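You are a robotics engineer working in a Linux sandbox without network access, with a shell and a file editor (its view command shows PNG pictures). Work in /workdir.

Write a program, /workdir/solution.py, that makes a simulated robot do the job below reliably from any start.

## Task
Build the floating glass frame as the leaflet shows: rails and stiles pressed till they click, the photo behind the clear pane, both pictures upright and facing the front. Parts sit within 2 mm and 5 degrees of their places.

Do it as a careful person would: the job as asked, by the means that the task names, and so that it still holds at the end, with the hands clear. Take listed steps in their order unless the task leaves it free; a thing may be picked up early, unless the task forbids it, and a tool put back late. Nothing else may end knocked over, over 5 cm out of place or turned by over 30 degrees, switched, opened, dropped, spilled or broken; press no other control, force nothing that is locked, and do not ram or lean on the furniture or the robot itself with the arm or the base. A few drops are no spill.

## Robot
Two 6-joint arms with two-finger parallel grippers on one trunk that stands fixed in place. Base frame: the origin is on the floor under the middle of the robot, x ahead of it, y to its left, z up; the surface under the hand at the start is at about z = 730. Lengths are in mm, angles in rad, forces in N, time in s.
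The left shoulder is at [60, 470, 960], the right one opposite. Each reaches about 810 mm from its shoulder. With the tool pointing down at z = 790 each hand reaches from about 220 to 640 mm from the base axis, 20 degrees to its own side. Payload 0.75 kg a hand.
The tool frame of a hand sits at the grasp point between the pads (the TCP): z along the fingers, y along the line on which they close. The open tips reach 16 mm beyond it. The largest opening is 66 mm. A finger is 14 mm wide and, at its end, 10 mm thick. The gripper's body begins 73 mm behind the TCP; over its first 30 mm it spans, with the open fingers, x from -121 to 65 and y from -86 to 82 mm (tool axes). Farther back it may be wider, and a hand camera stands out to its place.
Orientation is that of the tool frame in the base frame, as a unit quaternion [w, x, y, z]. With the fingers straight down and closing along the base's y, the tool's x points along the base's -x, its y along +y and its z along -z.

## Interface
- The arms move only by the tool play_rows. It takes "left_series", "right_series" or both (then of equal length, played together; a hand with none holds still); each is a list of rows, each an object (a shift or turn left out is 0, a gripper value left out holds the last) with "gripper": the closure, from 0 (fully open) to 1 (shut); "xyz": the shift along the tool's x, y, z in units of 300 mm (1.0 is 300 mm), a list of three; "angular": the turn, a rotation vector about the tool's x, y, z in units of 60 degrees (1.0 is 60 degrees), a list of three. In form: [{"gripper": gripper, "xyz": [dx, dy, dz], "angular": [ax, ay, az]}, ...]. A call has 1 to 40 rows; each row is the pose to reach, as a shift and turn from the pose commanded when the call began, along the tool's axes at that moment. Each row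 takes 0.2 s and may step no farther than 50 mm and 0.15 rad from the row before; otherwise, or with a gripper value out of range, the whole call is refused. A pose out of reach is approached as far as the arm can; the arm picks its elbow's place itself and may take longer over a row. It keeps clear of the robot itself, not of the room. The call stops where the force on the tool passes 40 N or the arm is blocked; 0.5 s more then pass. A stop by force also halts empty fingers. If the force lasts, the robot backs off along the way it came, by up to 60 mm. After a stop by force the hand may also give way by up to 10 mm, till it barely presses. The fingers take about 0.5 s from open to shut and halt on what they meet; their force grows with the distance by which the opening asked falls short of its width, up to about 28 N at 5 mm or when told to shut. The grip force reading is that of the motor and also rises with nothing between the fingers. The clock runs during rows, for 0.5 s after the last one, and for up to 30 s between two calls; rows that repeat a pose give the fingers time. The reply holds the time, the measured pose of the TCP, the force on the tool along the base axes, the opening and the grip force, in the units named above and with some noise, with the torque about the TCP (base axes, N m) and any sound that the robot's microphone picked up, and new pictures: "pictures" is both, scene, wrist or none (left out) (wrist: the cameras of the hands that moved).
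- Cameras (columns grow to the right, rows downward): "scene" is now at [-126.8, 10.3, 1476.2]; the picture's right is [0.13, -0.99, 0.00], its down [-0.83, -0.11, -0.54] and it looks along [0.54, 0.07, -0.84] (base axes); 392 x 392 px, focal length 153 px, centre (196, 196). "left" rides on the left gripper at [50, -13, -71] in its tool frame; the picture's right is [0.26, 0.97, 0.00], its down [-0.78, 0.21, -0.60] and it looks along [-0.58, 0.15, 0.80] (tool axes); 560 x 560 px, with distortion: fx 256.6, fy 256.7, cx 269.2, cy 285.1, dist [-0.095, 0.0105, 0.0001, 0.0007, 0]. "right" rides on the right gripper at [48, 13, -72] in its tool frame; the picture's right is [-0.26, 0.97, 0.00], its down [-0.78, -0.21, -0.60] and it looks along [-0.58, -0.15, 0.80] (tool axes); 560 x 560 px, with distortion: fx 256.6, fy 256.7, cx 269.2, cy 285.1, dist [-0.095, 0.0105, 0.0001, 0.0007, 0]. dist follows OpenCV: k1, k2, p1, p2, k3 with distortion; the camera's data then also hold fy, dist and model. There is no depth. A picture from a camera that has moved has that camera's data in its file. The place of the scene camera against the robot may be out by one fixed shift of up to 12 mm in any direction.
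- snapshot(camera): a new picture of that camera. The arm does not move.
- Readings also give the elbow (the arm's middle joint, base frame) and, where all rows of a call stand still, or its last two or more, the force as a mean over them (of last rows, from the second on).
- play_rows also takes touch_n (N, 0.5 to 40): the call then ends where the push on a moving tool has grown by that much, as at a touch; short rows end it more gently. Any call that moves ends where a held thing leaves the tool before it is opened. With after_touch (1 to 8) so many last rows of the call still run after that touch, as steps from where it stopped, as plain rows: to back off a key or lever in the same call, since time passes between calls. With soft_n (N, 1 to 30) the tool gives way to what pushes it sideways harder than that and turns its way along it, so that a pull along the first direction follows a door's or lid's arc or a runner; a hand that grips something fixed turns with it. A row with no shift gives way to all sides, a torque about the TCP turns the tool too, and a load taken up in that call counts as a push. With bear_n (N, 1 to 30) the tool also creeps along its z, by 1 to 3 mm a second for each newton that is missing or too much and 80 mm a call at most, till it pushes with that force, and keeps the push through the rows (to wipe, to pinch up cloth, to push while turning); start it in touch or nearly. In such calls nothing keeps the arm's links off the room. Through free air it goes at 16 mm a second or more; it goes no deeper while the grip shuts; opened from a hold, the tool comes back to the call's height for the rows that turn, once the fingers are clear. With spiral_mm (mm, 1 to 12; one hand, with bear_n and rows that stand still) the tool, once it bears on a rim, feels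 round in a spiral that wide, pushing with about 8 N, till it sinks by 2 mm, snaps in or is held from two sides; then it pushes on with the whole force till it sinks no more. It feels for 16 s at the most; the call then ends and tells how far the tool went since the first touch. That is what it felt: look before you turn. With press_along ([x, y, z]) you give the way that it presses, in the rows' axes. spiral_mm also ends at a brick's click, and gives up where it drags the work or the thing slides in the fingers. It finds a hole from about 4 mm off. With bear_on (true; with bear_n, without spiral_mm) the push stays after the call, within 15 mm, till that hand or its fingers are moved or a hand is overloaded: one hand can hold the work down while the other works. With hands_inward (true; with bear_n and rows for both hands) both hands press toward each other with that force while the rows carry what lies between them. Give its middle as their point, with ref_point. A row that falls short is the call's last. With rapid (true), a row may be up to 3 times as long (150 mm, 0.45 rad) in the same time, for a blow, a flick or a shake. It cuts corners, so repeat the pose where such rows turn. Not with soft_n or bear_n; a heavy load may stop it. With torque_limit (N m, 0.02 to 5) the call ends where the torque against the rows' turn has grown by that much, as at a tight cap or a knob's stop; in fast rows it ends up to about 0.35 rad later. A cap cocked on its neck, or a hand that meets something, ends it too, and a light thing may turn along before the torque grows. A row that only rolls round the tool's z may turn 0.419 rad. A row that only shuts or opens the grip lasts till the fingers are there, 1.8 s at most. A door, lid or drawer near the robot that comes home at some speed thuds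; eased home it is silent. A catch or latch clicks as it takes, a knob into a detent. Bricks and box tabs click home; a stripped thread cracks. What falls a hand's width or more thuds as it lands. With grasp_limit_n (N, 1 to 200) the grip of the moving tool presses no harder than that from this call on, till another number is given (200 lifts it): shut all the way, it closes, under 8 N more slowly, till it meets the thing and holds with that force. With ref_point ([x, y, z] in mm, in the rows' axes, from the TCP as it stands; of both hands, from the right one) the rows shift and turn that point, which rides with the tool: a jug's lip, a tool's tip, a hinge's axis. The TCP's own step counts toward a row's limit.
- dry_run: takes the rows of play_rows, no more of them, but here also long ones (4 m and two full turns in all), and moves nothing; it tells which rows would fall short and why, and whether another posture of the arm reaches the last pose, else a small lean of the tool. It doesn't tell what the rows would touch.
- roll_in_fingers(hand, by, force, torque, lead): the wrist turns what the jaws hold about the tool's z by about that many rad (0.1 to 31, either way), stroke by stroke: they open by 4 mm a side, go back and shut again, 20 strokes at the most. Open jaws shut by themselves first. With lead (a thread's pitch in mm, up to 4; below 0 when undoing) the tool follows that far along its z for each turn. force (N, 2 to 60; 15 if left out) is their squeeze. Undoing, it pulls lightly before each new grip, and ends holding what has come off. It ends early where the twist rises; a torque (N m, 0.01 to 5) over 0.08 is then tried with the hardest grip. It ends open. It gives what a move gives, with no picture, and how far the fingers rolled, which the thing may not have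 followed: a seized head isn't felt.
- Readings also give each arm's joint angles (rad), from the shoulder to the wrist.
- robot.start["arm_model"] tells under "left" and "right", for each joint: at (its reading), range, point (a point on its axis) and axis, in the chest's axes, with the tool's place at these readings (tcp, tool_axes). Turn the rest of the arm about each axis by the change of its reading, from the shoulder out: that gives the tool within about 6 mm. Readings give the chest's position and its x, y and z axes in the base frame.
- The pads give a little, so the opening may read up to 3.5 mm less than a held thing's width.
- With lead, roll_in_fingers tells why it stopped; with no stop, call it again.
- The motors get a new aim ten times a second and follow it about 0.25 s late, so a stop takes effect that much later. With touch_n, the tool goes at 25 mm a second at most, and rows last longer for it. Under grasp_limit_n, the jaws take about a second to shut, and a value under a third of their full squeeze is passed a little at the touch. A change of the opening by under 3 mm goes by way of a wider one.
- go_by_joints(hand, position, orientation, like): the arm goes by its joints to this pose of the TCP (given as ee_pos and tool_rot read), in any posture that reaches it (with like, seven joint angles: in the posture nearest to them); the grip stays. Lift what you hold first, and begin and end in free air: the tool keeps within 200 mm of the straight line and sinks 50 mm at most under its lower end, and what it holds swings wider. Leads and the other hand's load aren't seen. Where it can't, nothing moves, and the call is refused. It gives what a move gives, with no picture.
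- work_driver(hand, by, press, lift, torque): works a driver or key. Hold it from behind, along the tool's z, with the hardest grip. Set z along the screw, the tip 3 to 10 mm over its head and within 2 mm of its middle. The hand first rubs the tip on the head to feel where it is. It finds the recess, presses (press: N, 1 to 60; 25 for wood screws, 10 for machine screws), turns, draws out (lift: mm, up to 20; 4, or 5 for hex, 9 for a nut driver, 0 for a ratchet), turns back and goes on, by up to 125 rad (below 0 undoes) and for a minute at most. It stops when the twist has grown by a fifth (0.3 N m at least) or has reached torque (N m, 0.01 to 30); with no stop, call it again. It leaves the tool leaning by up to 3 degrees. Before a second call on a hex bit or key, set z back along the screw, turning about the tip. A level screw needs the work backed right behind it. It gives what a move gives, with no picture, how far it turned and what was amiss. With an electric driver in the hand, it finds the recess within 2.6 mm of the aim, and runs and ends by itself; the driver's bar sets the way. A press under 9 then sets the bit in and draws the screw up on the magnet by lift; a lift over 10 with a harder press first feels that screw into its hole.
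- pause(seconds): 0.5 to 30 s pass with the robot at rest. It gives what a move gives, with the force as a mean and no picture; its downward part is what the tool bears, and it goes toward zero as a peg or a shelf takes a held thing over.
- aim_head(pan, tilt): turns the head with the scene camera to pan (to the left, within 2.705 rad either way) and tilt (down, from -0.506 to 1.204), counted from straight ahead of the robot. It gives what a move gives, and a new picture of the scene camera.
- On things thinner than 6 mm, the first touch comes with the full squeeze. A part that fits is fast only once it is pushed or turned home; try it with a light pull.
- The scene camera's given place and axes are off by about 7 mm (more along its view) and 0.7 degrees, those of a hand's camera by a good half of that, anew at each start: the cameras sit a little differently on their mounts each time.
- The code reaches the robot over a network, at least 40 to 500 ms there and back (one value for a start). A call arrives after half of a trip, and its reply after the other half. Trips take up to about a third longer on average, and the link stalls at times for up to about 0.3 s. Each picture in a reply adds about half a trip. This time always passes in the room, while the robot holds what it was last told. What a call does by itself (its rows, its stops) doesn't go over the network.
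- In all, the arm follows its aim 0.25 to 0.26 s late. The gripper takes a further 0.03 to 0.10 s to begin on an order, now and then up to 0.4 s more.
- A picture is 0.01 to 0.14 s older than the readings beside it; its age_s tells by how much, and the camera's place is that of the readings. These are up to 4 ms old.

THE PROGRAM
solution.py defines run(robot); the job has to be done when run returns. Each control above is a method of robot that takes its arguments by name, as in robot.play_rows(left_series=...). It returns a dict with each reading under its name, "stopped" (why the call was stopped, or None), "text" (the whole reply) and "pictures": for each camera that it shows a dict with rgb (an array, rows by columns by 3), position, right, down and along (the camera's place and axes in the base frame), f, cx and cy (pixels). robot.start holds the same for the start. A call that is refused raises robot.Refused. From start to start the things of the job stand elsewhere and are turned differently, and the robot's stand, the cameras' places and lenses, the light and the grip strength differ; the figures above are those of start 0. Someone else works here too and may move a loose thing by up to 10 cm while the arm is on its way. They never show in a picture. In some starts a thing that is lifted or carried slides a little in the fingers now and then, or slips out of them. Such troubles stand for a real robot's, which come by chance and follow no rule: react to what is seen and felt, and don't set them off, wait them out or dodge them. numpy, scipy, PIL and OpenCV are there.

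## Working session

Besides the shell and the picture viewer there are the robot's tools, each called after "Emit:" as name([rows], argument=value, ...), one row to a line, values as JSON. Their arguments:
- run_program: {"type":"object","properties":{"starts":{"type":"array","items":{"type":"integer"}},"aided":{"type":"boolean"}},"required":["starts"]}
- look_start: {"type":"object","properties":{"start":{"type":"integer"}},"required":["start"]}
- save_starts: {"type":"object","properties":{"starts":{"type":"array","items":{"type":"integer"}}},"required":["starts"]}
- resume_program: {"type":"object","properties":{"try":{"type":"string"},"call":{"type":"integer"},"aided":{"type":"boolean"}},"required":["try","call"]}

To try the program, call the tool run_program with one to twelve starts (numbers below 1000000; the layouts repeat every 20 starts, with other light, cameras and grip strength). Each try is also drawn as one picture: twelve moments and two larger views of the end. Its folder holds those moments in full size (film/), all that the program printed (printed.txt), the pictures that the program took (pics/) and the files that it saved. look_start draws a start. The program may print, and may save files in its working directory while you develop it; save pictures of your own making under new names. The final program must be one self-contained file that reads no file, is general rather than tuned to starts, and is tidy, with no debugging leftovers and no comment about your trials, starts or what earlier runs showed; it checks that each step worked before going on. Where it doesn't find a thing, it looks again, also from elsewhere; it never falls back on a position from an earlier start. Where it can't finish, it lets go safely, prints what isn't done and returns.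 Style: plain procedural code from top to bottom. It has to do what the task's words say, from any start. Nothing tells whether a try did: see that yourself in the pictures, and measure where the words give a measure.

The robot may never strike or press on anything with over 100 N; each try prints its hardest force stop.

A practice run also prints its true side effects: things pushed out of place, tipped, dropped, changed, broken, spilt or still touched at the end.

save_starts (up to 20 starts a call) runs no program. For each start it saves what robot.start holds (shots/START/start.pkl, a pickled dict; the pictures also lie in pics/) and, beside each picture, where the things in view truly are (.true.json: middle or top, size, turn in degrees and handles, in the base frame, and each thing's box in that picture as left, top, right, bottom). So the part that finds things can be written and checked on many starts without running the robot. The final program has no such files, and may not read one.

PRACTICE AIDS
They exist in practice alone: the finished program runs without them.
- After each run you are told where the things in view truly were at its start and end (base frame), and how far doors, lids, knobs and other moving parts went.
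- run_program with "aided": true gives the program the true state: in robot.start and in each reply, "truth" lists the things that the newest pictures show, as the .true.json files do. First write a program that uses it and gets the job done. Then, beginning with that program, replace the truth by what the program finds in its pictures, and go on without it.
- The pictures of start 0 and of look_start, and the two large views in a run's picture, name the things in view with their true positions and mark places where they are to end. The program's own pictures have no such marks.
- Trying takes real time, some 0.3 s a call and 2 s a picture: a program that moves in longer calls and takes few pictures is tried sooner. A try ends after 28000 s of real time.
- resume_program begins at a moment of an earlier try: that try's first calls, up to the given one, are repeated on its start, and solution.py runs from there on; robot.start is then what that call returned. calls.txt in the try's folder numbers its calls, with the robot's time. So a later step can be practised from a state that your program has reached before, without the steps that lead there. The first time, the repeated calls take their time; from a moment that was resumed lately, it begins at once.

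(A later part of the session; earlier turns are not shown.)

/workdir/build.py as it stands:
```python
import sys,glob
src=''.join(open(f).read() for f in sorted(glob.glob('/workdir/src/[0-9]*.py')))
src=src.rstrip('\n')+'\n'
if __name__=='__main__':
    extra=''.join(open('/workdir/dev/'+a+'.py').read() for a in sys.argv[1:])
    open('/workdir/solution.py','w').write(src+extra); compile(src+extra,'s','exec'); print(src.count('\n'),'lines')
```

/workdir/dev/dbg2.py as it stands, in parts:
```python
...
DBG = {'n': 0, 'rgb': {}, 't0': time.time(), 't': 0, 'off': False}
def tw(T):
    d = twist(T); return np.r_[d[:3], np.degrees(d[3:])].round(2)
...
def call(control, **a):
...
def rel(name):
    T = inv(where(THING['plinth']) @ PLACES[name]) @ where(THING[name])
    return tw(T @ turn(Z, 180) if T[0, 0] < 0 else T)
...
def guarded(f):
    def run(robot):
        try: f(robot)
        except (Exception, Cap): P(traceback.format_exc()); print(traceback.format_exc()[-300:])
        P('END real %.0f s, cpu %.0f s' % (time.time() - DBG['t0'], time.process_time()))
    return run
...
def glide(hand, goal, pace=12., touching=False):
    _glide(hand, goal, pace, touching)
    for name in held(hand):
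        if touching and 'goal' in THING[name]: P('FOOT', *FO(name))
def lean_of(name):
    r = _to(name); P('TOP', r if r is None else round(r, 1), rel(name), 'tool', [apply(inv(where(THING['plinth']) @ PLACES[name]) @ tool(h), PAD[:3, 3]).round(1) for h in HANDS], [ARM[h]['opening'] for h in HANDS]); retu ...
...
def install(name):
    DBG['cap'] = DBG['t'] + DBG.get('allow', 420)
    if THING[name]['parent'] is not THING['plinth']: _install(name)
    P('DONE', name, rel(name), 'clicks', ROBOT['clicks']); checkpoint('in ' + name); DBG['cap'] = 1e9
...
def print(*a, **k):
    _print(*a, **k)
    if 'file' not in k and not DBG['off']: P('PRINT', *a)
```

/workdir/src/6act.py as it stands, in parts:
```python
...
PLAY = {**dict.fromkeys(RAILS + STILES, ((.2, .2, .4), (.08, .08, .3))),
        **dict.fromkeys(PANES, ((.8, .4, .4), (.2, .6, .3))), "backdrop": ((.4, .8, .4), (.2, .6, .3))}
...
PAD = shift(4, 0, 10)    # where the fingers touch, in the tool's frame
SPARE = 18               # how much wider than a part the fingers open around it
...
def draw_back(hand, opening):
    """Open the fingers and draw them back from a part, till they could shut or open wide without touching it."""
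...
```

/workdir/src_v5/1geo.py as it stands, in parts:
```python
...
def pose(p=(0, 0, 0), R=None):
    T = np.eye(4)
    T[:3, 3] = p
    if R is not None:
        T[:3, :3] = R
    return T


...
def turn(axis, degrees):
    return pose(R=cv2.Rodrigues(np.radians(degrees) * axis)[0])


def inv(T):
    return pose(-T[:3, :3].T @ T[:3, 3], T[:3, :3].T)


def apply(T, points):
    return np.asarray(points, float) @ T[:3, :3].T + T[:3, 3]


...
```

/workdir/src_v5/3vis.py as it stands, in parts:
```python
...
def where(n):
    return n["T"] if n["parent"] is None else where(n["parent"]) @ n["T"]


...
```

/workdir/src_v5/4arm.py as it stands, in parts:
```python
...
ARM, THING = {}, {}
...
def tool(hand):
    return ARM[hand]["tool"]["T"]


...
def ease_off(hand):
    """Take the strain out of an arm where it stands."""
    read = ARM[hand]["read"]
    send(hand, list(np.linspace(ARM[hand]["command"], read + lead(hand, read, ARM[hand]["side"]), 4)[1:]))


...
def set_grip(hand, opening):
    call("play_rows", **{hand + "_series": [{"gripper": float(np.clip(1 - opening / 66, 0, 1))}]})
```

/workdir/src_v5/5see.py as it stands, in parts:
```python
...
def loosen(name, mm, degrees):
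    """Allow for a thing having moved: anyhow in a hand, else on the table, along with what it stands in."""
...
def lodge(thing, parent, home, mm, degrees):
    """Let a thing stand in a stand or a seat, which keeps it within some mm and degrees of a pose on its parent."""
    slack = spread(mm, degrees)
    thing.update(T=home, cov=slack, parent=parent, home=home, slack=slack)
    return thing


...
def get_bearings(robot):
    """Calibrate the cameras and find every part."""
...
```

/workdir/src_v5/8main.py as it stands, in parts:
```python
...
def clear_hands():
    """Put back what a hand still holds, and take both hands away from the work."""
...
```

Emit:
run_program(starts=[106,107,112,113,116,118,86,88])

```text
start 106: the program ran to its end; ended at 392 s after 205 calls; force stops 0; side effects: none; picture: runs/028_start106/film.png
truly, at the start (base frame, mm): sunset photo pane middle [493.0, 340.0, 816.0], turned -90.0 degrees; clear cover pane middle [568.0, 400.0, 816.0], turned -90.0 degrees; backdrop picture middle [588.0, -155.0, 850.0], turned -90.0 degrees; mortised bottom rail middle [407.0, 342.0, 751.0], turned 154.0 degrees; grooved stile middle [418.0, -82.0, 753.0], turned -88.0 degrees; grooved stile middle [410.0, -136.0, 753.0], turned -93.0 degrees; nailed top rail middle [415.0, -220.0, 747.0], turned -2.0 degrees
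truly, at the end (base frame, mm): sunset photo pane middle [493.0, 340.0, 816.0], turned -90.0 degrees; clear cover pane middle [568.0, 400.0, 816.0], turned -90.0 degrees; backdrop picture middle [559.0, 100.0, 852.0], turned -90.0 degrees; mortised bottom rail middle [407.0, 342.0, 751.0], turned 154.0 degrees; grooved stile middle [418.0, -82.0, 753.0], turned -88.0 degrees; grooved stile middle [410.0, -137.0, 753.0], turned -93.0 degrees; nailed top rail middle [415.0, -220.0, 747.0], turned -2.0 degrees; round foot middle [570.0, -395.0, 739.0], turned -90.0 degrees; finial collar middle [570.0, -475.0, 735.0], turned -90.0 degrees
CYCLE left gap 1.2 [1.3] -> 9.6
CYCLE left gap 2 [2.8, 3.2, -3.0, 2.8] -> 6.2
CYCLE left gap 3 [-0.8] -> 2.4
CYCLE left gap 1.2 [3.1, 2.9, -2.0, -3.8] -> -6.2
CYCLE left gap 2 [2.9, 2.7, 0.8] -> -0.8
CYCLE left gap 3 [-0.8] -> -0.2
CYCLE left gap 1.2 [-0.2] -> -6.9
CYCLE left gap 2 [-1.5, 0.0] -> -0.5
CYCLE left gap 3 [-0.9] -> -1.1
last -3.3

start 107: the program ran to its end; ended at 304 s after 185 calls; force stops 0; side effects: none; picture: runs/028_start107/film.png
truly, at the start (base frame, mm): sunset photo pane middle [443.0, 290.0, 816.0], turned -90.0 degrees; clear cover pane middle [518.0, 350.0, 816.0], turned -90.0 degrees; backdrop picture middle [538.0, -205.0, 850.0], turned -90.0 degrees; mortised bottom rail middle [359.0, 303.0, 751.0], turned -51.0 degrees; grooved stile middle [368.0, -132.0, 753.0], turned -88.0 degrees; grooved stile middle [360.0, -186.0, 753.0], turned -93.0 degrees; nailed top rail middle [365.0, -270.0, 747.0], turned -2.0 degrees; weighted plinth middle [475.0, 50.0, 749.0], turned -90.0 degrees; floating frame parts board middle [425.0, 50.0, 745.0], turned -90.0 degrees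; round foot middle [520.0, -445.0, 739.0], turned -90.0 degrees; tapered stem middle [610.0, -445.0, 741.0], turned -90.0 degrees; floating glass frame leaflet middle [753.0, -56.0, 863.0], turned -95.0 degrees; finial collar middle [520.0, -525.0, 735.0], turned -90.0 degrees
truly, at the end (base frame, mm): sunset photo pane middle [443.0, 290.0, 816.0], turned -90.0 degrees; clear cover pane middle [518.0, 350.0, 816.0], turned -90.0 degrees; backdrop picture middle [511.0, 50.0, 852.0], turned -90.0 degrees; mortised bottom rail middle [359.0, 303.0, 751.0], turned -51.0 degrees; grooved stile middle [368.0, -132.0, 753.0], turned -88.0 degrees; grooved stile middle [360.0, -186.0, 753.0], turned -93.0 degrees; nailed top rail middle [365.0, -270.0, 747.0], turned -2.0 degrees; round foot middle [520.0, -445.0, 739.0], turned -90.0 degrees; finial collar middle [520.0, -525.0, 735.0], turned -90.0 degrees; ball bead middle [520.0, -615.0, 744.0], turned -90.0 degrees
CYCLE right gap 1.2 [0.7] -> 0.6
CYCLE right gap 2 [1.2, 1.4, -0.5] -> -9.6
CYCLE right gap 3 [-2.5] -> -2.7
CYCLE right gap 1.2 [-0.4] -> -9.4
CYCLE right gap 2 [1.4] -> 1.1
CYCLE right gap 3 [1.2, -2.8, -0.4] -> -7.1
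CYCLE right gap 1.2 [1.3] -> -6.8
CYCLE right gap 2 [1.0, -0.6] -> -9.6
CYCLE right gap 3 [-2.5, 1.6] -> 1.2
last 1.1

start 112: the program ran to its end; ended at 325 s after 178 calls; force stops 0; side effects: none; picture: runs/028_start112/film.png
truly, at the start (base frame, mm): sunset photo pane middle [443.0, 340.0, 816.0], turned -90.0 degrees; clear cover pane middle [518.0, 400.0, 816.0], turned -90.0 degrees; backdrop picture middle [538.0, -155.0, 850.0], turned -90.0 degrees; mortised bottom rail middle [371.0, 333.0, 751.0], turned 108.0 degrees; grooved stile middle [368.0, -82.0, 753.0], turned -88.0 degrees; grooved stile middle [360.0, -136.0, 753.0], turned -93.0 degrees; nailed top rail middle [380.0, -237.0, 747.0], turned -145.0 degrees; floating frame parts board middle [425.0, 100.0, 745.0], turned -90.0 degrees; weighted plinth middle [475.0, 100.0, 749.0], turned -90.0 degrees
truly, at the end (base frame, mm): sunset photo pane middle [443.0, 340.0, 816.0], turned -90.0 degrees; clear cover pane middle [518.0, 400.0, 816.0], turned -90.0 degrees; backdrop picture middle [515.0, 99.0, 852.0], turned -90.0 degrees; mortised bottom rail middle [371.0, 333.0, 751.0], turned 108.0 degrees; grooved stile middle [368.0, -82.0, 753.0], turned -88.0 degrees; grooved stile middle [360.0, -136.0, 753.0], turned -93.0 degrees; nailed top rail middle [380.0, -237.0, 747.0], turned -145.0 degrees; round foot middle [520.0, -395.0, 739.0], turned -90.0 degrees; finial collar middle [520.0, -475.0, 735.0], turned -90.0 degrees; ball bead middle [520.0, -565.0, 744.0], turned -90.0 degrees
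CYCLE right gap 1.2 [1.6] -> -4.1
CYCLE right gap 2 [0.8] -> -3.9
CYCLE right gap 3 [-5.1, -3.0, 5.2, -3.1] -> -5.1
CYCLE right gap 1.2 [1.0] -> 9.7
CYCLE right gap 2 [-0.8] -> 7.9
CYCLE right gap 3 [1.0, -0.4] -> 0.9
CYCLE right gap 1.2 [2.3] -> 8.8
CYCLE right gap 2 [-0.3] -> 0.8
CYCLE right gap 3 [0.9] -> 8.9
last 8.9

start 113: the program ran to its end; ended at 360 s after 216 calls; force stops 0; side effects: none; picture: runs/028_start113/film.png
truly, at the start (base frame, mm): sunset photo pane middle [543.0, 290.0, 816.0], turned -90.0 degrees; clear cover pane middle [618.0, 350.0, 816.0], turned -90.0 degrees; backdrop picture middle [638.0, -205.0, 850.0], turned -90.0 degrees; mortised bottom rail middle [435.0, 290.0, 751.0], turned -86.0 degrees; grooved stile middle [468.0, -132.0, 753.0], turned -88.0 degrees; grooved stile middle [460.0, -186.0, 753.0], turned -93.0 degrees; nailed top rail middle [465.0, -270.0, 747.0], turned -2.0 degrees; floating frame parts board middle [525.0, 50.0, 745.0], turned -90.0 degrees; weighted plinth middle [575.0, 50.0, 749.0], turned -90.0 degrees
truly, at the end (base frame, mm): sunset photo pane middle [543.0, 290.0, 816.0], turned -90.0 degrees; clear cover pane middle [618.0, 350.0, 816.0], turned -90.0 degrees; backdrop picture middle [606.0, 51.0, 852.0], turned -90.0 degrees; mortised bottom rail middle [435.0, 290.0, 751.0], turned -86.0 degrees; grooved stile middle [468.0, -132.0, 753.0], turned -88.0 degrees; grooved stile middle [460.0, -186.0, 753.0], turned -93.0 degrees; nailed top rail middle [465.0, -270.0, 747.0], turned -2.0 degrees
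CYCLE left gap 1.2 [-0.0] -> -8.6
CYCLE left gap 2 [2.6, -0.1] -> 4.7
CYCLE left gap 3 [0.2] -> 6.6
CYCLE left gap 1.2 [-3.3, 2.4, -2.1, 2.2] -> 1.4
CYCLE left gap 2 [2.6, -3.6, 0.6] -> 4.6
CYCLE left gap 3 [2.2, 0.5] -> -9.1
CYCLE left gap 1.2 [-0.7] -> 4.3
CYCLE left gap 2 [-0.8] -> 3.1
CYCLE left gap 3 [2.2] -> -8.8
last -9.6

start 116: the program ran to its end; ended at 338 s after 207 calls; force stops 0; side effects: none; picture: runs/028_start116/film.png
truly, at the start (base frame, mm): sunset photo pane middle [493.0, 340.0, 816.0], turned -90.0 degrees; clear cover pane middle [568.0, 400.0, 816.0], turned -90.0 degrees; backdrop picture middle [588.0, -155.0, 850.0], turned -90.0 degrees; mortised bottom rail middle [385.0, 340.0, 751.0], turned -86.0 degrees; grooved stile middle [418.0, -82.0, 753.0], turned -88.0 degrees; grooved stile middle [410.0, -136.0, 753.0], turned -93.0 degrees; nailed top rail middle [411.0, -236.0, 747.0], turned 46.0 degrees; floating frame parts board middle [475.0, 100.0, 745.0], turned -90.0 degrees; weighted plinth middle [525.0, 100.0, 749.0], turned -90.0 degrees; round foot middle [570.0, -395.0, 739.0], turned -90.0 degrees; tapered stem middle [660.0, -395.0, 741.0], turned -90.0 degrees
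truly, at the end (base frame, mm): sunset photo pane middle [493.0, 340.0, 816.0], turned -90.0 degrees; clear cover pane middle [568.0, 400.0, 816.0], turned -90.0 degrees; backdrop picture middle [558.0, 100.0, 852.0], turned -90.0 degrees; mortised bottom rail middle [385.0, 340.0, 751.0], turned -86.0 degrees; grooved stile middle [418.0, -82.0, 753.0], turned -88.0 degrees; grooved stile middle [410.0, -136.0, 753.0], turned -93.0 degrees; nailed top rail middle [411.0, -236.0, 747.0], turned 46.0 degrees; round foot middle [570.0, -395.0, 739.0], turned -90.0 degrees; finial collar middle [570.0, -475.0, 735.0], turned -90.0 degrees; ball bead middle [570.0, -565.0, 744.0], turned -90.0 degrees
CYCLE left gap 1.2 [-0.5] -> 6.4
CYCLE left gap 2 [-0.1] -> 5.6
CYCLE left gap 3 [2.3] -> -7.5
CYCLE left gap 1.2 [2.8, -6.6, 0.6] -> 0.8
CYCLE left gap 2 [1.1] -> 0.7
CYCLE left gap 3 [-2.8, 1.9, 2.7, -2.9] -> -3.0
CYCLE left gap 1.2 [-0.2] -> -8.9
CYCLE left gap 2 [1.4, -0.4] -> 7.1
CYCLE left gap 3 [-0.0] -> -4.6
last -4.5

start 118: the program ran to its end; ended at 337 s after 183 calls; force stops 0; side effects: none; picture: runs/028_start118/film.png
truly, at the start (base frame, mm): sunset photo pane middle [443.0, 290.0, 816.0], turned -90.0 degrees; clear cover pane middle [518.0, 350.0, 816.0], turned -90.0 degrees; backdrop picture middle [538.0, -205.0, 850.0], turned -90.0 degrees; mortised bottom rail middle [335.0, 290.0, 751.0], turned -86.0 degrees; grooved stile middle [368.0, -132.0, 753.0], turned -88.0 degrees; grooved stile middle [360.0, -186.0, 753.0], turned -93.0 degrees; nailed top rail middle [365.0, -270.0, 747.0], turned -2.0 degrees; floating frame parts board middle [425.0, 50.0, 745.0], turned -90.0 degrees; weighted plinth middle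 [475.0, 50.0, 749.0], turned -90.0 degrees; floating glass frame leaflet middle [747.0, 86.0, 863.0], turned -86.0 degrees
truly, at the end (base frame, mm): sunset photo pane middle [443.0, 290.0, 816.0], turned -90.0 degrees; clear cover pane middle [518.0, 350.0, 816.0], turned -90.0 degrees; backdrop picture middle [506.0, 49.0, 852.0], turned -90.0 degrees; mortised bottom rail middle [335.0, 290.0, 751.0], turned -86.0 degrees; grooved stile middle [368.0, -132.0, 753.0], turned -88.0 degrees; grooved stile middle [360.0, -186.0, 753.0], turned -93.0 degrees; nailed top rail middle [365.0, -270.0, 747.0], turned -2.0 degrees; round foot middle [520.0, -445.0, 739.0], turned -90.0 degrees; finial collar middle [520.0, -525.0, 735.0], turned -90.0 degrees; ball bead middle [520.0, -615.0, 744.0], turned -90.0 degrees
CYCLE right gap 1.2 [0.6] -> -7.9
CYCLE right gap 2 [0.5] -> 0.7
CYCLE right gap 3 [0.9] -> 8.6
CYCLE right gap 1.2 [-4.0, -3.6, 1.8, 0.8] -> 7.7
CYCLE right gap 2 [-1.2] -> 7.6
CYCLE right gap 3 [-1.2, -3.8, 1.8, -0.0] -> 1.4
CYCLE right gap 1.2 [0.7] -> 6.8
CYCLE right gap 2 [1.9, -0.3] -> 8.2
CYCLE right gap 3 [3.1, -2.1] -> -9.1
last -9.5

start 86: the program ran to its end; ended at 398 s after 231 calls; force stops 0; side effects: none; picture: runs/028_start86/film.png
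truly, at the start (base frame, mm): sunset photo pane middle [493.0, 340.0, 816.0], turned -90.0 degrees; clear cover pane middle [568.0, 400.0, 816.0], turned -90.0 degrees; backdrop picture middle [588.0, -155.0, 850.0], turned -90.0 degrees; mortised bottom rail middle [407.0, 342.0, 751.0], turned 154.0 degrees; grooved stile middle [418.0, -82.0, 753.0], turned -88.0 degrees; grooved stile middle [410.0, -136.0, 753.0], turned -93.0 degrees; nailed top rail middle [415.0, -220.0, 747.0], turned -2.0 degrees; floating frame parts board middle [475.0, 100.0, 745.0], turned -90.0 degrees; weighted plinth middle [525.0, 100.0, 749.0], turned -90.0 degrees
truly, at the end (base frame, mm): sunset photo pane middle [493.0, 340.0, 816.0], turned -90.0 degrees; clear cover pane middle [568.0, 400.0, 816.0], turned -90.0 degrees; backdrop picture middle [561.0, 99.0, 852.0], turned -90.0 degrees; mortised bottom rail middle [407.0, 342.0, 751.0], turned 154.0 degrees; grooved stile middle [418.0, -82.0, 753.0], turned -88.0 degrees; grooved stile middle [410.0, -137.0, 753.0], turned -93.0 degrees; nailed top rail middle [415.0, -220.0, 747.0], turned -2.0 degrees; round foot middle [570.0, -395.0, 739.0], turned -90.0 degrees; finial collar middle [570.0, -475.0, 735.0], turned -90.0 degrees
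CYCLE left gap 1.2 [2.2] -> 8.6
CYCLE left gap 2 [-1.1, 2.7, -1.6, -0.4] -> 1.3
CYCLE left gap 3 [-1.1] -> -2.9
CYCLE left gap 1.2 [-1.8, -1.1, 0.2] -> 0.2
CYCLE left gap 2 [-0.9] -> -4.1
CYCLE left gap 3 [2.6, -3.3, 4.2, -4.6] -> -9.6
CYCLE left gap 1.2 [3.7, 3.1, -0.6] -> -3.2
CYCLE left gap 2 [-0.2] -> 0.5
CYCLE left gap 3 [6.2, -3.1, 0.9] -> 1.5
last 1.2

start 88: the program ran to its end; ended at 321 s after 184 calls; force stops 0; side effects: none; picture: runs/028_start88/film.png
truly, at the start (base frame, mm): sunset photo pane middle [443.0, 390.0, 816.0], turned -90.0 degrees; clear cover pane middle [518.0, 450.0, 816.0], turned -90.0 degrees; backdrop picture middle [538.0, -105.0, 850.0], turned -90.0 degrees; mortised bottom rail middle [317.0, 408.0, 751.0], turned 146.0 degrees; grooved stile middle [368.0, -32.0, 753.0], turned -88.0 degrees; grooved stile middle [360.0, -86.0, 753.0], turned -93.0 degrees; nailed top rail middle [365.0, -170.0, 747.0], turned -2.0 degrees; floating frame parts board middle [425.0, 150.0, 745.0], turned -90.0 degrees; weighted plinth middle [475.0, 150.0, 749.0], turned -90.0 degrees; round foot middle [520.0, -345.0, 739.0], turned -90.0 degrees
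truly, at the end (base frame, mm): sunset photo pane middle [442.0, 390.0, 816.0], turned -90.0 degrees; clear cover pane middle [517.0, 450.0, 816.0], turned -90.0 degrees; backdrop picture middle [507.0, 150.0, 852.0], turned -90.0 degrees; mortised bottom rail middle [317.0, 408.0, 751.0], turned 146.0 degrees; grooved stile middle [368.0, -32.0, 753.0], turned -88.0 degrees; grooved stile middle [360.0, -86.0, 753.0], turned -93.0 degrees; nailed top rail middle [365.0, -170.0, 747.0], turned -2.0 degrees; finial collar middle [520.0, -425.0, 735.0], turned -90.0 degrees; ball bead middle [520.0, -515.0, 744.0], turned -90.0 degrees; round foot middle [520.0, -345.0, 739.0], turned -90.0 degrees; spacer ring middle [520.0, -595.0, 734.0], turned -90.0 degrees
CYCLE left gap 1.2 [-1.6] -> 5.9
CYCLE left gap 2 [-1.0, -0.3] -> 7.8
CYCLE left gap 3 [2.9, 0.9] -> -6.3
CYCLE left gap 1.2 [1.7, 0.8] -> 10.1
CYCLE left gap 2 [1.9] -> -0.2
CYCLE left gap 3 [1.1, 1.0] -> 0.4
CYCLE left gap 1.2 [0.1] -> 8.2
CYCLE left gap 2 [-0.5] -> -10.2
CYCLE left gap 3 [0.6] -> -7.3
last -7.6
```

```bash
cd /workdir
cat > dev/t17.py <<'EOF'
# practice: backdrop only, repeated releases
def leave_upright(hand, name):
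    width, across = ARM[hand]["width"], where(THING["plinth"])[:3, 0]
    DBG['cap'] = 1e9
    ease_off(hand)
    lodge(THING[name], THING["plinth"], inv(where(THING["plinth"])) @ where(THING[name]), *PLAY[name])
    start = tool(hand); pad = pose(apply(start, PAD[:3, 3]))
    def go(dx, deg, pace=2, touching=True):
        now = across @ (apply(tool(hand), PAD[:3, 3]) - pad[:3, 3])
        glide(hand, pose(across * (now + dx)) @ pad @ turn(Z, deg) @ inv(pad) @ start, pace, touching)
    for cycle in range(9):
        kind = ('W1.5', 'W3', 'F')[cycle % 3]; sign = (1, -1)[cycle % 2]; leans = []; yaw0 = tw(where(THING['plinth']))[5]
        if kind[0] == 'W':
            lean = lean_of(name) if cycle == 0 else -lean0
            if cycle: go(0, 0, touching=False); set_grip(hand, 0); lean = 0
            for k in range(4):
                go(-lean, sign * float(kind[1:]))
                loosen('plinth', .5, .5)
                lean = lean_of(name); leans.append(round(lean, 1))
                if abs(lean) < 1.3: break
        else:
            go(0, 0, touching=False)
            set_grip(hand, width + 2)
            lean = lean_of(name); leans.append(round(lean, 1))
            x0 = across @ apply(tool(hand), PAD[:3, 3]) - lean
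            go(sign * 11 - lean, 0, 3, False)
            loosen('plinth', .5, .5)
            lean = lean_of(name); leans.append(round(lean, 1))
            go(-lean + sign * 1, 0, 2, False)
            for k in range(3):
                lean = lean_of(name); leans.append(round(lean, 1))
                if -sign * lean > .7 or k == 2: break
                go(-lean - sign * 1.5, 0, 1, False)
        lean0 = lean
        set_grip(hand, width + SPARE + 4)
        call("pause", seconds=1)
        final = lean_of(name)
        print(hand[0], kind, sign, *leans, '-> %.1f' % final, 'yaw %.2f plinth %.1f' % (rel(name)[5], tw(where(THING['plinth']))[5] - yaw0))
    draw_back(hand, width + SPARE + 4)
    print('last %.1f' % lean_of(name))
def run(robot):
    get_bearings(robot)
    install('backdrop')
    clear_hands()
run = guarded(run)
EOF
python build.py dbg2 t17; awk '/RESULT push_home backdrop/{f=1} f' runs/028_start112/log.txt | grep -v "innov\|miss\|LOOK\|moved" | cut -c1-200 | head -40
```

```text
1773 lines
[49 116s] RESULT push_home backdrop True
[50 120s]     r 3  at [502.88  66.74 950.5 ] F [5.8, 3.2, 3.9] op 4.8   
[51 122s]     r 1  at [503.18  66.37 949.98] F [-2.2, -2.2, -0.8] op 9.3   
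[52 123s]     r 1  at [503.48  66.29 949.19] F [5.2, 4.3, 0.5] op 6.4   
[53 124s]     l 0 ['seconds'] at [422.7  182.29 953.59] F [0.0, 0.7, 0.5] op 66.1   
[55 124s] TOP 1.6 [-0.65  0.51  1.66  0.11  0.61 -0.22] tool [array([-78.1,  81.8, 197.8]), array([  2.3, -22.6, 201.8])] [66.1, 6.4]
[56 129s]     r 1  at [503.55  66.54 947.88] F [1.0, 1.7, 0.3] op 22.3   
[57 131s]     l 0 ['seconds'] at [422.68 182.26 953.45] F [-0.4, -0.3, -0.5] op 66.1   
[59 131s] TOP -4.1 [-0.32  0.54  1.75  0.15 -1.   -0.14] tool [array([-78.1,  81.8, 197.8]), array([  2. , -22.4, 201.6])] [66.1, 22.3]
[59 131s] PRINT CYCLE right gap 1.2 [1.6] -> -4.1
[60 135s]     r 1  at [502.9   67.21 948.49] F [1.4, -0.8, 2.0] op 4.9   
[61 137s]     r 4  at [500.62  66.54 948.66] F [2.8, 2.7, -2.3] op 4.9   
[62 138s]     r 3  at [500.52  66.53 949.05] F [2.2, 2.8, -1.4] op 4.9   
[63 140s]     r 1  at [501.42  66.55 948.63] F [9.0, 6.6, -0.8] op 9.6   
[64 141s]     r 1  at [501.33  66.57 948.94] F [5.3, 4.4, -0.8] op 6.8   
[65 142s]     l 0 ['seconds'] at [422.53 182.26 953.45] F [-1.2, 0.1, 0.9] op 66.1   
[67 142s] TOP 0.8 [-0.51  0.39  1.41  0.2   0.36 -0.47] tool [array([-78.8,  81.3, 197.6]), array([  0.1, -22.2, 201.8])] [66.1, 6.8]
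[68 147s]     r 1  at [501.06  66.85 949.78] F [6.2, 5.2, -0.5] op 22.9   
[69 149s]     l 0 ['seconds'] at [422.14 181.82 953.29] F [-0.8, 0.5, -0.1] op 66.1   
[71 149s] TOP -3.9 [-0.24  0.25  1.61  0.21 -0.98 -0.34] tool [array([-79.1,  81.1, 197.7]), array([ -0.4, -22.2, 203.8])] [66.1, 22.9]
[71 149s] PRINT CYCLE right gap 2 [0.8] -> -3.9
[72 153s]     r 1  at [500.34  66.84 951.66] F [-4.1, -1.2, 0.9] op 4.8   
[73 155s]     r 5  at [497.01  65.92 951.36] F [7.3, 6.6, -0.2] op 4.8   
[74 156s]     r 3  at [496.91  65.91 951.34] F [8.1, 6.4, 0.4] op 4.8   
[75 158s]     r 1  at [496.22  65.91 951.37] F [1.3, 0.1, 0.1] op 9.3   
[76 159s]     r 1  at [496.22  65.88 951.77] F [-0.8, -0.4, -1.4] op 9.3   
[77 160s]     l 0 ['seconds'] at [421.96 181.64 953.33] F [-0.4, 0.2, 0.1] op 66.1   
[79 160s] TOP -5.1 [-0.45 -0.37  1.55  0.19 -1.23 -0.28] tool [array([-79.1,  81.1, 197.5]), array([ -4.7, -23.6, 205.8])] [66.1, 9.3]
[80 166s]     r 8  at [499.98  67.31 952.14] F [-5.8, -4.9, -0.5] op 9.3   
[81 167s]     l 0 ['seconds'] at [421.95 181.71 953.3 ] F [0.5, -0.8, 0.0] op 66.1   
[83 167s] TOP -3.0 [-0.48 -0.22  1.65  0.19 -0.66 -0.28] tool [array([-79.2,  81.2, 197.5]), array([ -0.6, -21.8, 206.2])] [66.1, 9.3]
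[84 173s]     r 7  at [504.3   66.4  949.59] F [-2.8, -2.3, 0.9] op 9.3   
[85 174s]     l 0 ['seconds'] at [421.91 181.74 953.19] F [-0.1, 1.0, 0.3] op 66.1   
[87 174s] TOP 5.2 [-0.47 -0.44  1.39  0.28  1.52 -0.3 ] tool [array([-79.3,  81.1, 197.5]), array([  3.4, -22.9, 202. ])] [66.1, 9.3]
[88 180s]     r 8  at [501.57  64.37 946.72] F [1.7, 2.2, -1.1] op 9.3   
[89 181s]     l 0 ['seconds'] at [421.7  181.67 953.25] F [0.1, -0.3, 0.1] op 66.1   
[91 181s] TOP -3.1 [-0.49 -0.52  1.44  0.2  -0.71 -0.23] tool [array([-79.4,  81.2, 197.6]), array([ -0.6, -24. , 200.7])] [66.1, 9.3]
[92 185s]     r 1  at [500.42  65.5  948.65] F [2.9, 2.3, -1.1] op 22.2   
[93 187s]     l 0 ['seconds'] at [421.72 181.74 953.33] F [0.5, 0.1, -0.6] op 66.1   
[95 187s] TOP -5.1 [-0.27 -0.36  1.42  0.21 -1.29 -0.16] tool [array([-79.3,  81.2, 197.4]), array([ -0.9, -23.6, 202.5])] [66.1, 22.2]
```

Emit:
run_program(starts=[106,107,112,113,116,118])

```text
start 106: the program ran to its end; ended at 405 s after 209 calls; force stops 0; side effects: none; picture: runs/029_start106/film.png
truly, at the start (base frame, mm): sunset photo pane middle [493.0, 340.0, 816.0], turned -90.0 degrees; clear cover pane middle [568.0, 400.0, 816.0], turned -90.0 degrees; backdrop picture middle [588.0, -155.0, 850.0], turned -90.0 degrees; mortised bottom rail middle [407.0, 342.0, 751.0], turned 154.0 degrees; grooved stile middle [418.0, -82.0, 753.0], turned -88.0 degrees; grooved stile middle [410.0, -136.0, 753.0], turned -93.0 degrees; nailed top rail middle [415.0, -220.0, 747.0], turned -2.0 degrees
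truly, at the end (base frame, mm): sunset photo pane middle [493.0, 340.0, 816.0], turned -90.0 degrees; clear cover pane middle [568.0, 400.0, 816.0], turned -90.0 degrees; backdrop picture middle [557.0, 101.0, 852.0], turned -92.0 degrees; mortised bottom rail middle [407.0, 342.0, 751.0], turned 154.0 degrees; grooved stile middle [418.0, -82.0, 753.0], turned -88.0 degrees; grooved stile middle [410.0, -136.0, 753.0], turned -93.0 degrees; nailed top rail middle [415.0, -220.0, 747.0], turned -2.0 degrees; round foot middle [570.0, -395.0, 739.0], turned -90.0 degrees; finial collar middle [570.0, -475.0, 735.0], turned -90.0 degrees
l W1.5 1 1.6 2.0 1.3 -1.0 -> -5.5 yaw 0.16 plinth 0.1
l W3 -1 0.5 -> 0.3 yaw -0.06 plinth -1.8
l F 1 0.2 10.7 1.2 -0.9 -> -6.3 yaw 0.03 plinth 0.0
l W1.5 -1 -1.5 -0.7 -> 9.9 yaw 0.07 plinth 0.1
l W3 1 -1.8 -1.4 -2.5 -1.8 -> 8.3 yaw 0.07 plinth 3.1
l F -1 -1.6 -10.3 -2.4 2.1 -> -7.5 yaw 0.12 plinth -0.0
l W1.5 1 3.3 1.7 -1.7 -1.4 -> 9.9 yaw 0.23 plinth -0.1
l W3 -1 1.5 2.6 -0.8 -> 8.9 yaw 0.10 plinth -3.5
l F 1 -0.1 10.7 1.1 -1.0 -> 0.6 yaw 0.09 plinth 0.0
last 0.2

start 107: the program ran to its end; ended at 347 s after 168 calls; force stops 0; side effects: none; picture: runs/029_start107/film.png
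truly, at the start (base frame, mm): sunset photo pane middle [443.0, 290.0, 816.0], turned -90.0 degrees; clear cover pane middle [518.0, 350.0, 816.0], turned -90.0 degrees; backdrop picture middle [538.0, -205.0, 850.0], turned -90.0 degrees; mortised bottom rail middle [359.0, 303.0, 751.0], turned -51.0 degrees; grooved stile middle [368.0, -132.0, 753.0], turned -88.0 degrees; grooved stile middle [360.0, -186.0, 753.0], turned -93.0 degrees; nailed top rail middle [365.0, -270.0, 747.0], turned -2.0 degrees; weighted plinth middle [475.0, 50.0, 749.0], turned -90.0 degrees; floating frame parts board middle [425.0, 50.0, 745.0], turned -90.0 degrees; round foot middle [520.0, -445.0, 739.0], turned -90.0 degrees; tapered stem middle [610.0, -445.0, 741.0], turned -90.0 degrees; floating glass frame leaflet middle [753.0, -56.0, 863.0], turned -95.0 degrees; finial collar middle [520.0, -525.0, 735.0], turned -90.0 degrees
truly, at the end (base frame, mm): sunset photo pane middle [443.0, 290.0, 816.0], turned -90.0 degrees; clear cover pane middle [518.0, 350.0, 816.0], turned -90.0 degrees; backdrop picture middle [507.0, 50.0, 852.0], turned -92.0 degrees; mortised bottom rail middle [359.0, 303.0, 751.0], turned -51.0 degrees; grooved stile middle [368.0, -132.0, 753.0], turned -88.0 degrees; grooved stile middle [360.0, -187.0, 753.0], turned -93.0 degrees; nailed top rail middle [365.0, -270.0, 747.0], turned -2.0 degrees; round foot middle [520.0, -445.0, 739.0], turned -90.0 degrees; finial collar middle [520.0, -525.0, 735.0], turned -90.0 degrees; ball bead middle [520.0, -615.0, 744.0], turned -90.0 degrees
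r W1.5 1 1.7 1.2 -> 3.9 yaw -0.56 plinth 0.2
r W3 -1 0.1 -> -4.2 yaw -0.21 plinth -2.4
r F 1 -2.9 11.8 3.4 -2.5 -> -2.9 yaw -0.10 plinth -0.0
r W1.5 -1 -1.6 -1.3 -> -5.9 yaw -0.10 plinth 1.1
r W3 1 3.2 2.8 1.7 1.1 -> -9.3 yaw -0.08 plinth 2.4
r F -1 3.0 -10.5 -3.9 2.7 -> 1.4 yaw -0.14 plinth 0.0
r W1.5 1 0.7 -> 10.0 yaw 0.11 plinth -0.5
r W3 -1 1.3 -> 1.1 yaw -0.24 plinth -3.1
r F 1 -0.1 10.9 2.1 -3.2 -> -3.5 yaw -0.09 plinth -0.0
last -3.5

start 112: the program ran to its end; ended at 361 s after 191 calls; force stops 0; side effects: none; picture: runs/029_start112/film.png
truly, at the start (base frame, mm): sunset photo pane middle [443.0, 340.0, 816.0], turned -90.0 degrees; clear cover pane middle [518.0, 400.0, 816.0], turned -90.0 degrees; backdrop picture middle [538.0, -155.0, 850.0], turned -90.0 degrees; mortised bottom rail middle [371.0, 333.0, 751.0], turned 108.0 degrees; grooved stile middle [368.0, -82.0, 753.0], turned -88.0 degrees; grooved stile middle [360.0, -136.0, 753.0], turned -93.0 degrees; nailed top rail middle [380.0, -237.0, 747.0], turned -145.0 degrees; floating frame parts board middle [425.0, 100.0, 745.0], turned -90.0 degrees; weighted plinth middle [475.0, 100.0, 749.0], turned -90.0 degrees
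truly, at the end (base frame, mm): sunset photo pane middle [443.0, 340.0, 816.0], turned -90.0 degrees; clear cover pane middle [518.0, 400.0, 816.0], turned -90.0 degrees; backdrop picture middle [515.0, 100.0, 852.0], turned -93.0 degrees; mortised bottom rail middle [371.0, 333.0, 751.0], turned 108.0 degrees; grooved stile middle [368.0, -82.0, 753.0], turned -88.0 degrees; grooved stile middle [360.0, -136.0, 753.0], turned -93.0 degrees; nailed top rail middle [380.0, -237.0, 747.0], turned -145.0 degrees; round foot middle [520.0, -395.0, 739.0], turned -90.0 degrees; finial collar middle [520.0, -475.0, 735.0], turned -90.0 degrees; ball bead middle [520.0, -565.0, 744.0], turned -90.0 degrees
r W1.5 1 2.5 -0.3 -> 7.6 yaw -0.07 plinth 0.6
r W3 -1 -1.2 -> -10.0 yaw 0.01 plinth -3.0
r F 1 -2.7 8.4 6.8 -1.4 -> -3.0 yaw 0.03 plinth -0.0
r W1.5 -1 -2.3 -2.0 -2.1 -1.2 -> 0.4 yaw -0.19 plinth 1.5
r W3 1 0.8 -> 0.3 yaw 0.20 plinth 2.1
r F -1 -1.5 -10.0 -2.6 3.4 -> 1.3 yaw -0.19 plinth 0.1
r W1.5 1 0.7 -> 0.9 yaw 0.05 plinth -0.7
r W3 -1 -1.5 -1.9 -2.4 -1.2 -> 8.0 yaw -0.09 plinth -3.1
r F 1 -1.4 11.5 0.6 -1.4 -> 9.1 yaw -0.01 plinth 0.0
last 8.1

start 113: the program ran to its end; ended at 299 s after 183 calls; force stops 0; side effects: none; picture: runs/029_start113/film.png
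truly, at the start (base frame, mm): sunset photo pane middle [543.0, 290.0, 816.0], turned -90.0 degrees; clear cover pane middle [618.0, 350.0, 816.0], turned -90.0 degrees; backdrop picture middle [638.0, -205.0, 850.0], turned -90.0 degrees; mortised bottom rail middle [435.0, 290.0, 751.0], turned -86.0 degrees; grooved stile middle [468.0, -132.0, 753.0], turned -88.0 degrees; grooved stile middle [460.0, -186.0, 753.0], turned -93.0 degrees; nailed top rail middle [465.0, -270.0, 747.0], turned -2.0 degrees; floating frame parts board middle [525.0, 50.0, 745.0], turned -90.0 degrees; weighted plinth middle [575.0, 50.0, 749.0], turned -90.0 degrees
truly, at the end (base frame, mm): sunset photo pane middle [543.0, 290.0, 816.0], turned -90.0 degrees; clear cover pane middle [618.0, 350.0, 816.0], turned -90.0 degrees; backdrop picture middle [606.0, 51.0, 852.0], turned -89.0 degrees; mortised bottom rail middle [435.0, 290.0, 751.0], turned -86.0 degrees; grooved stile middle [468.0, -132.0, 753.0], turned -88.0 degrees; grooved stile middle [460.0, -186.0, 753.0], turned -93.0 degrees; nailed top rail middle [465.0, -270.0, 747.0], turned -2.0 degrees
l W1.5 1 -0.9 -> 5.6 yaw -0.09 plinth 1.0
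l W3 -1 1.9 0.1 -> -9.2 yaw 0.11 plinth -3.2
l F 1 0.8 8.6 12.1 -0.9 -> -7.9 yaw 1.32 plinth 0.1
l W1.5 -1 -4.5 -0.6 -> 3.9 yaw -0.06 plinth 1.0
l W3 1 -2.5 -0.7 -> -0.4 yaw -0.06 plinth 4.1
l F -1 0.8 -8.4 -4.5 0.7 2.0 -> 2.3 yaw -1.57 plinth -1.0
l W1.5 1 0.7 -> 6.2 yaw -0.17 plinth -0.6
l W3 -1 4.3 0.5 -> 1.4 yaw -0.14 plinth -0.5
l F 1 -2.5 9.0 5.8 -1.4 -> -0.8 yaw -0.07 plinth -0.1
last -0.1

start 116: the program ran to its end; ended at 456 s after 282 calls; force stops 1, the hardest at 42 N; side effects: ff backdrop is still touched; picture: runs/029_start116/film.png
truly, at the start (base frame, mm): sunset photo pane middle [493.0, 340.0, 816.0], turned -90.0 degrees; clear cover pane middle [568.0, 400.0, 816.0], turned -90.0 degrees; backdrop picture middle [588.0, -155.0, 850.0], turned -90.0 degrees; mortised bottom rail middle [385.0, 340.0, 751.0], turned -86.0 degrees; grooved stile middle [418.0, -82.0, 753.0], turned -88.0 degrees; grooved stile middle [410.0, -136.0, 753.0], turned -93.0 degrees; nailed top rail middle [411.0, -236.0, 747.0], turned 46.0 degrees; floating frame parts board middle [475.0, 100.0, 745.0], turned -90.0 degrees; weighted plinth middle [525.0, 100.0, 749.0], turned -90.0 degrees; round foot middle [570.0, -395.0, 739.0], turned -90.0 degrees; tapered stem middle [660.0, -395.0, 741.0], turned -90.0 degrees
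truly, at the end (base frame, mm): sunset photo pane middle [492.0, 340.0, 816.0], turned -90.0 degrees; clear cover pane middle [567.0, 400.0, 816.0], turned -90.0 degrees; backdrop picture middle [529.0, 69.0, 851.0], turned -108.0 degrees; mortised bottom rail middle [384.0, 340.0, 751.0], turned -86.0 degrees; grooved stile middle [417.0, -82.0, 753.0], turned -88.0 degrees; grooved stile middle [409.0, -136.0, 753.0], turned -93.0 degrees; nailed top rail middle [410.0, -236.0, 747.0], turned 46.0 degrees; weighted plinth middle [483.0, 105.0, 749.0], turned -104.0 degrees; floating frame parts board middle [474.0, 100.0, 745.0], turned -90.0 degrees; floating glass frame leaflet middle [808.0, 101.0, 863.0], turned -98.0 degrees
the backdrop does not show in the fingers; trying again
the right arm was stopped: stopped in row 4 (right hand): the force on the tool passed its limit at 42 N (the readings are from after the stop); the commanded pose is now the measured one; trying again
the plinth is not where it was; trying again
ke_view(call("snapshot", camera=hand)["pictures"][hand], ARM[hand]["camera"])
                                  ~~~~^^^^^^^^^^^^^^^^^^^^^^^^^
  File "solution.py", line 1818, in call
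    if DBG['t'] > DBG.get('cap', 1e9): raise Cap()
                                       ^^^^^^^^^^^
<run_path>.Cap

start 118: the program ran to its end; ended at 327 s after 166 calls; force stops 0; side effects: none; picture: runs/029_start118/film.png
truly, at the start (base frame, mm): sunset photo pane middle [443.0, 290.0, 816.0], turned -90.0 degrees; clear cover pane middle [518.0, 350.0, 816.0], turned -90.0 degrees; backdrop picture middle [538.0, -205.0, 850.0], turned -90.0 degrees; mortised bottom rail middle [335.0, 290.0, 751.0], turned -86.0 degrees; grooved stile middle [368.0, -132.0, 753.0], turned -88.0 degrees; grooved stile middle [360.0, -186.0, 753.0], turned -93.0 degrees; nailed top rail middle [365.0, -270.0, 747.0], turned -2.0 degrees; floating frame parts board middle [425.0, 50.0, 745.0], turned -90.0 degrees; weighted plinth middle [475.0, 50.0, 749.0], turned -90.0 degrees; floating glass frame leaflet middle [747.0, 86.0, 863.0], turned -86.0 degrees
truly, at the end (base frame, mm): sunset photo pane middle [443.0, 290.0, 816.0], turned -90.0 degrees; clear cover pane middle [518.0, 350.0, 816.0], turned -90.0 degrees; backdrop picture middle [510.0, 50.0, 852.0], turned -92.0 degrees; mortised bottom rail middle [335.0, 290.0, 751.0], turned -86.0 degrees; grooved stile middle [368.0, -132.0, 753.0], turned -88.0 degrees; grooved stile middle [360.0, -186.0, 753.0], turned -93.0 degrees; nailed top rail middle [365.0, -270.0, 747.0], turned -2.0 degrees; round foot middle [520.0, -445.0, 739.0], turned -90.0 degrees; finial collar middle [520.0, -525.0, 735.0], turned -90.0 degrees; ball bead middle [520.0, -615.0, 744.0], turned -90.0 degrees
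r W1.5 1 1.4 1.0 -> 10.8 yaw -0.12 plinth 0.4
r W3 -1 -1.0 -> 9.6 yaw -0.12 plinth -2.1
r F 1 0.4 10.8 0.5 -1.1 -> 9.1 yaw -0.25 plinth -0.1
r W1.5 -1 -1.3 -1.2 -> 9.7 yaw -0.03 plinth 1.1
r W3 1 2.4 1.7 1.9 1.0 -> 0.8 yaw 0.17 plinth 3.0
r F -1 -1.2 -10.6 -0.4 1.2 -> -9.3 yaw -0.07 plinth -0.0
r W1.5 1 0.6 -> -2.3 yaw -0.06 plinth -1.0
r W3 -1 -0.9 -> 8.6 yaw -0.23 plinth -2.5
r F 1 -2.8 11.0 2.4 -0.2 -0.6 -> 1.6 yaw -0.15 plinth -0.0
last 1.8
```

```bash
cd /workdir
awk '/CHECKPOINT found/{f=1} f' runs/029_start116/log.txt | grep -v "innov\|miss" | cut -c1-230 | head -90
```

```text
(no output)
```

View /workdir/runs/029_start116/film.png

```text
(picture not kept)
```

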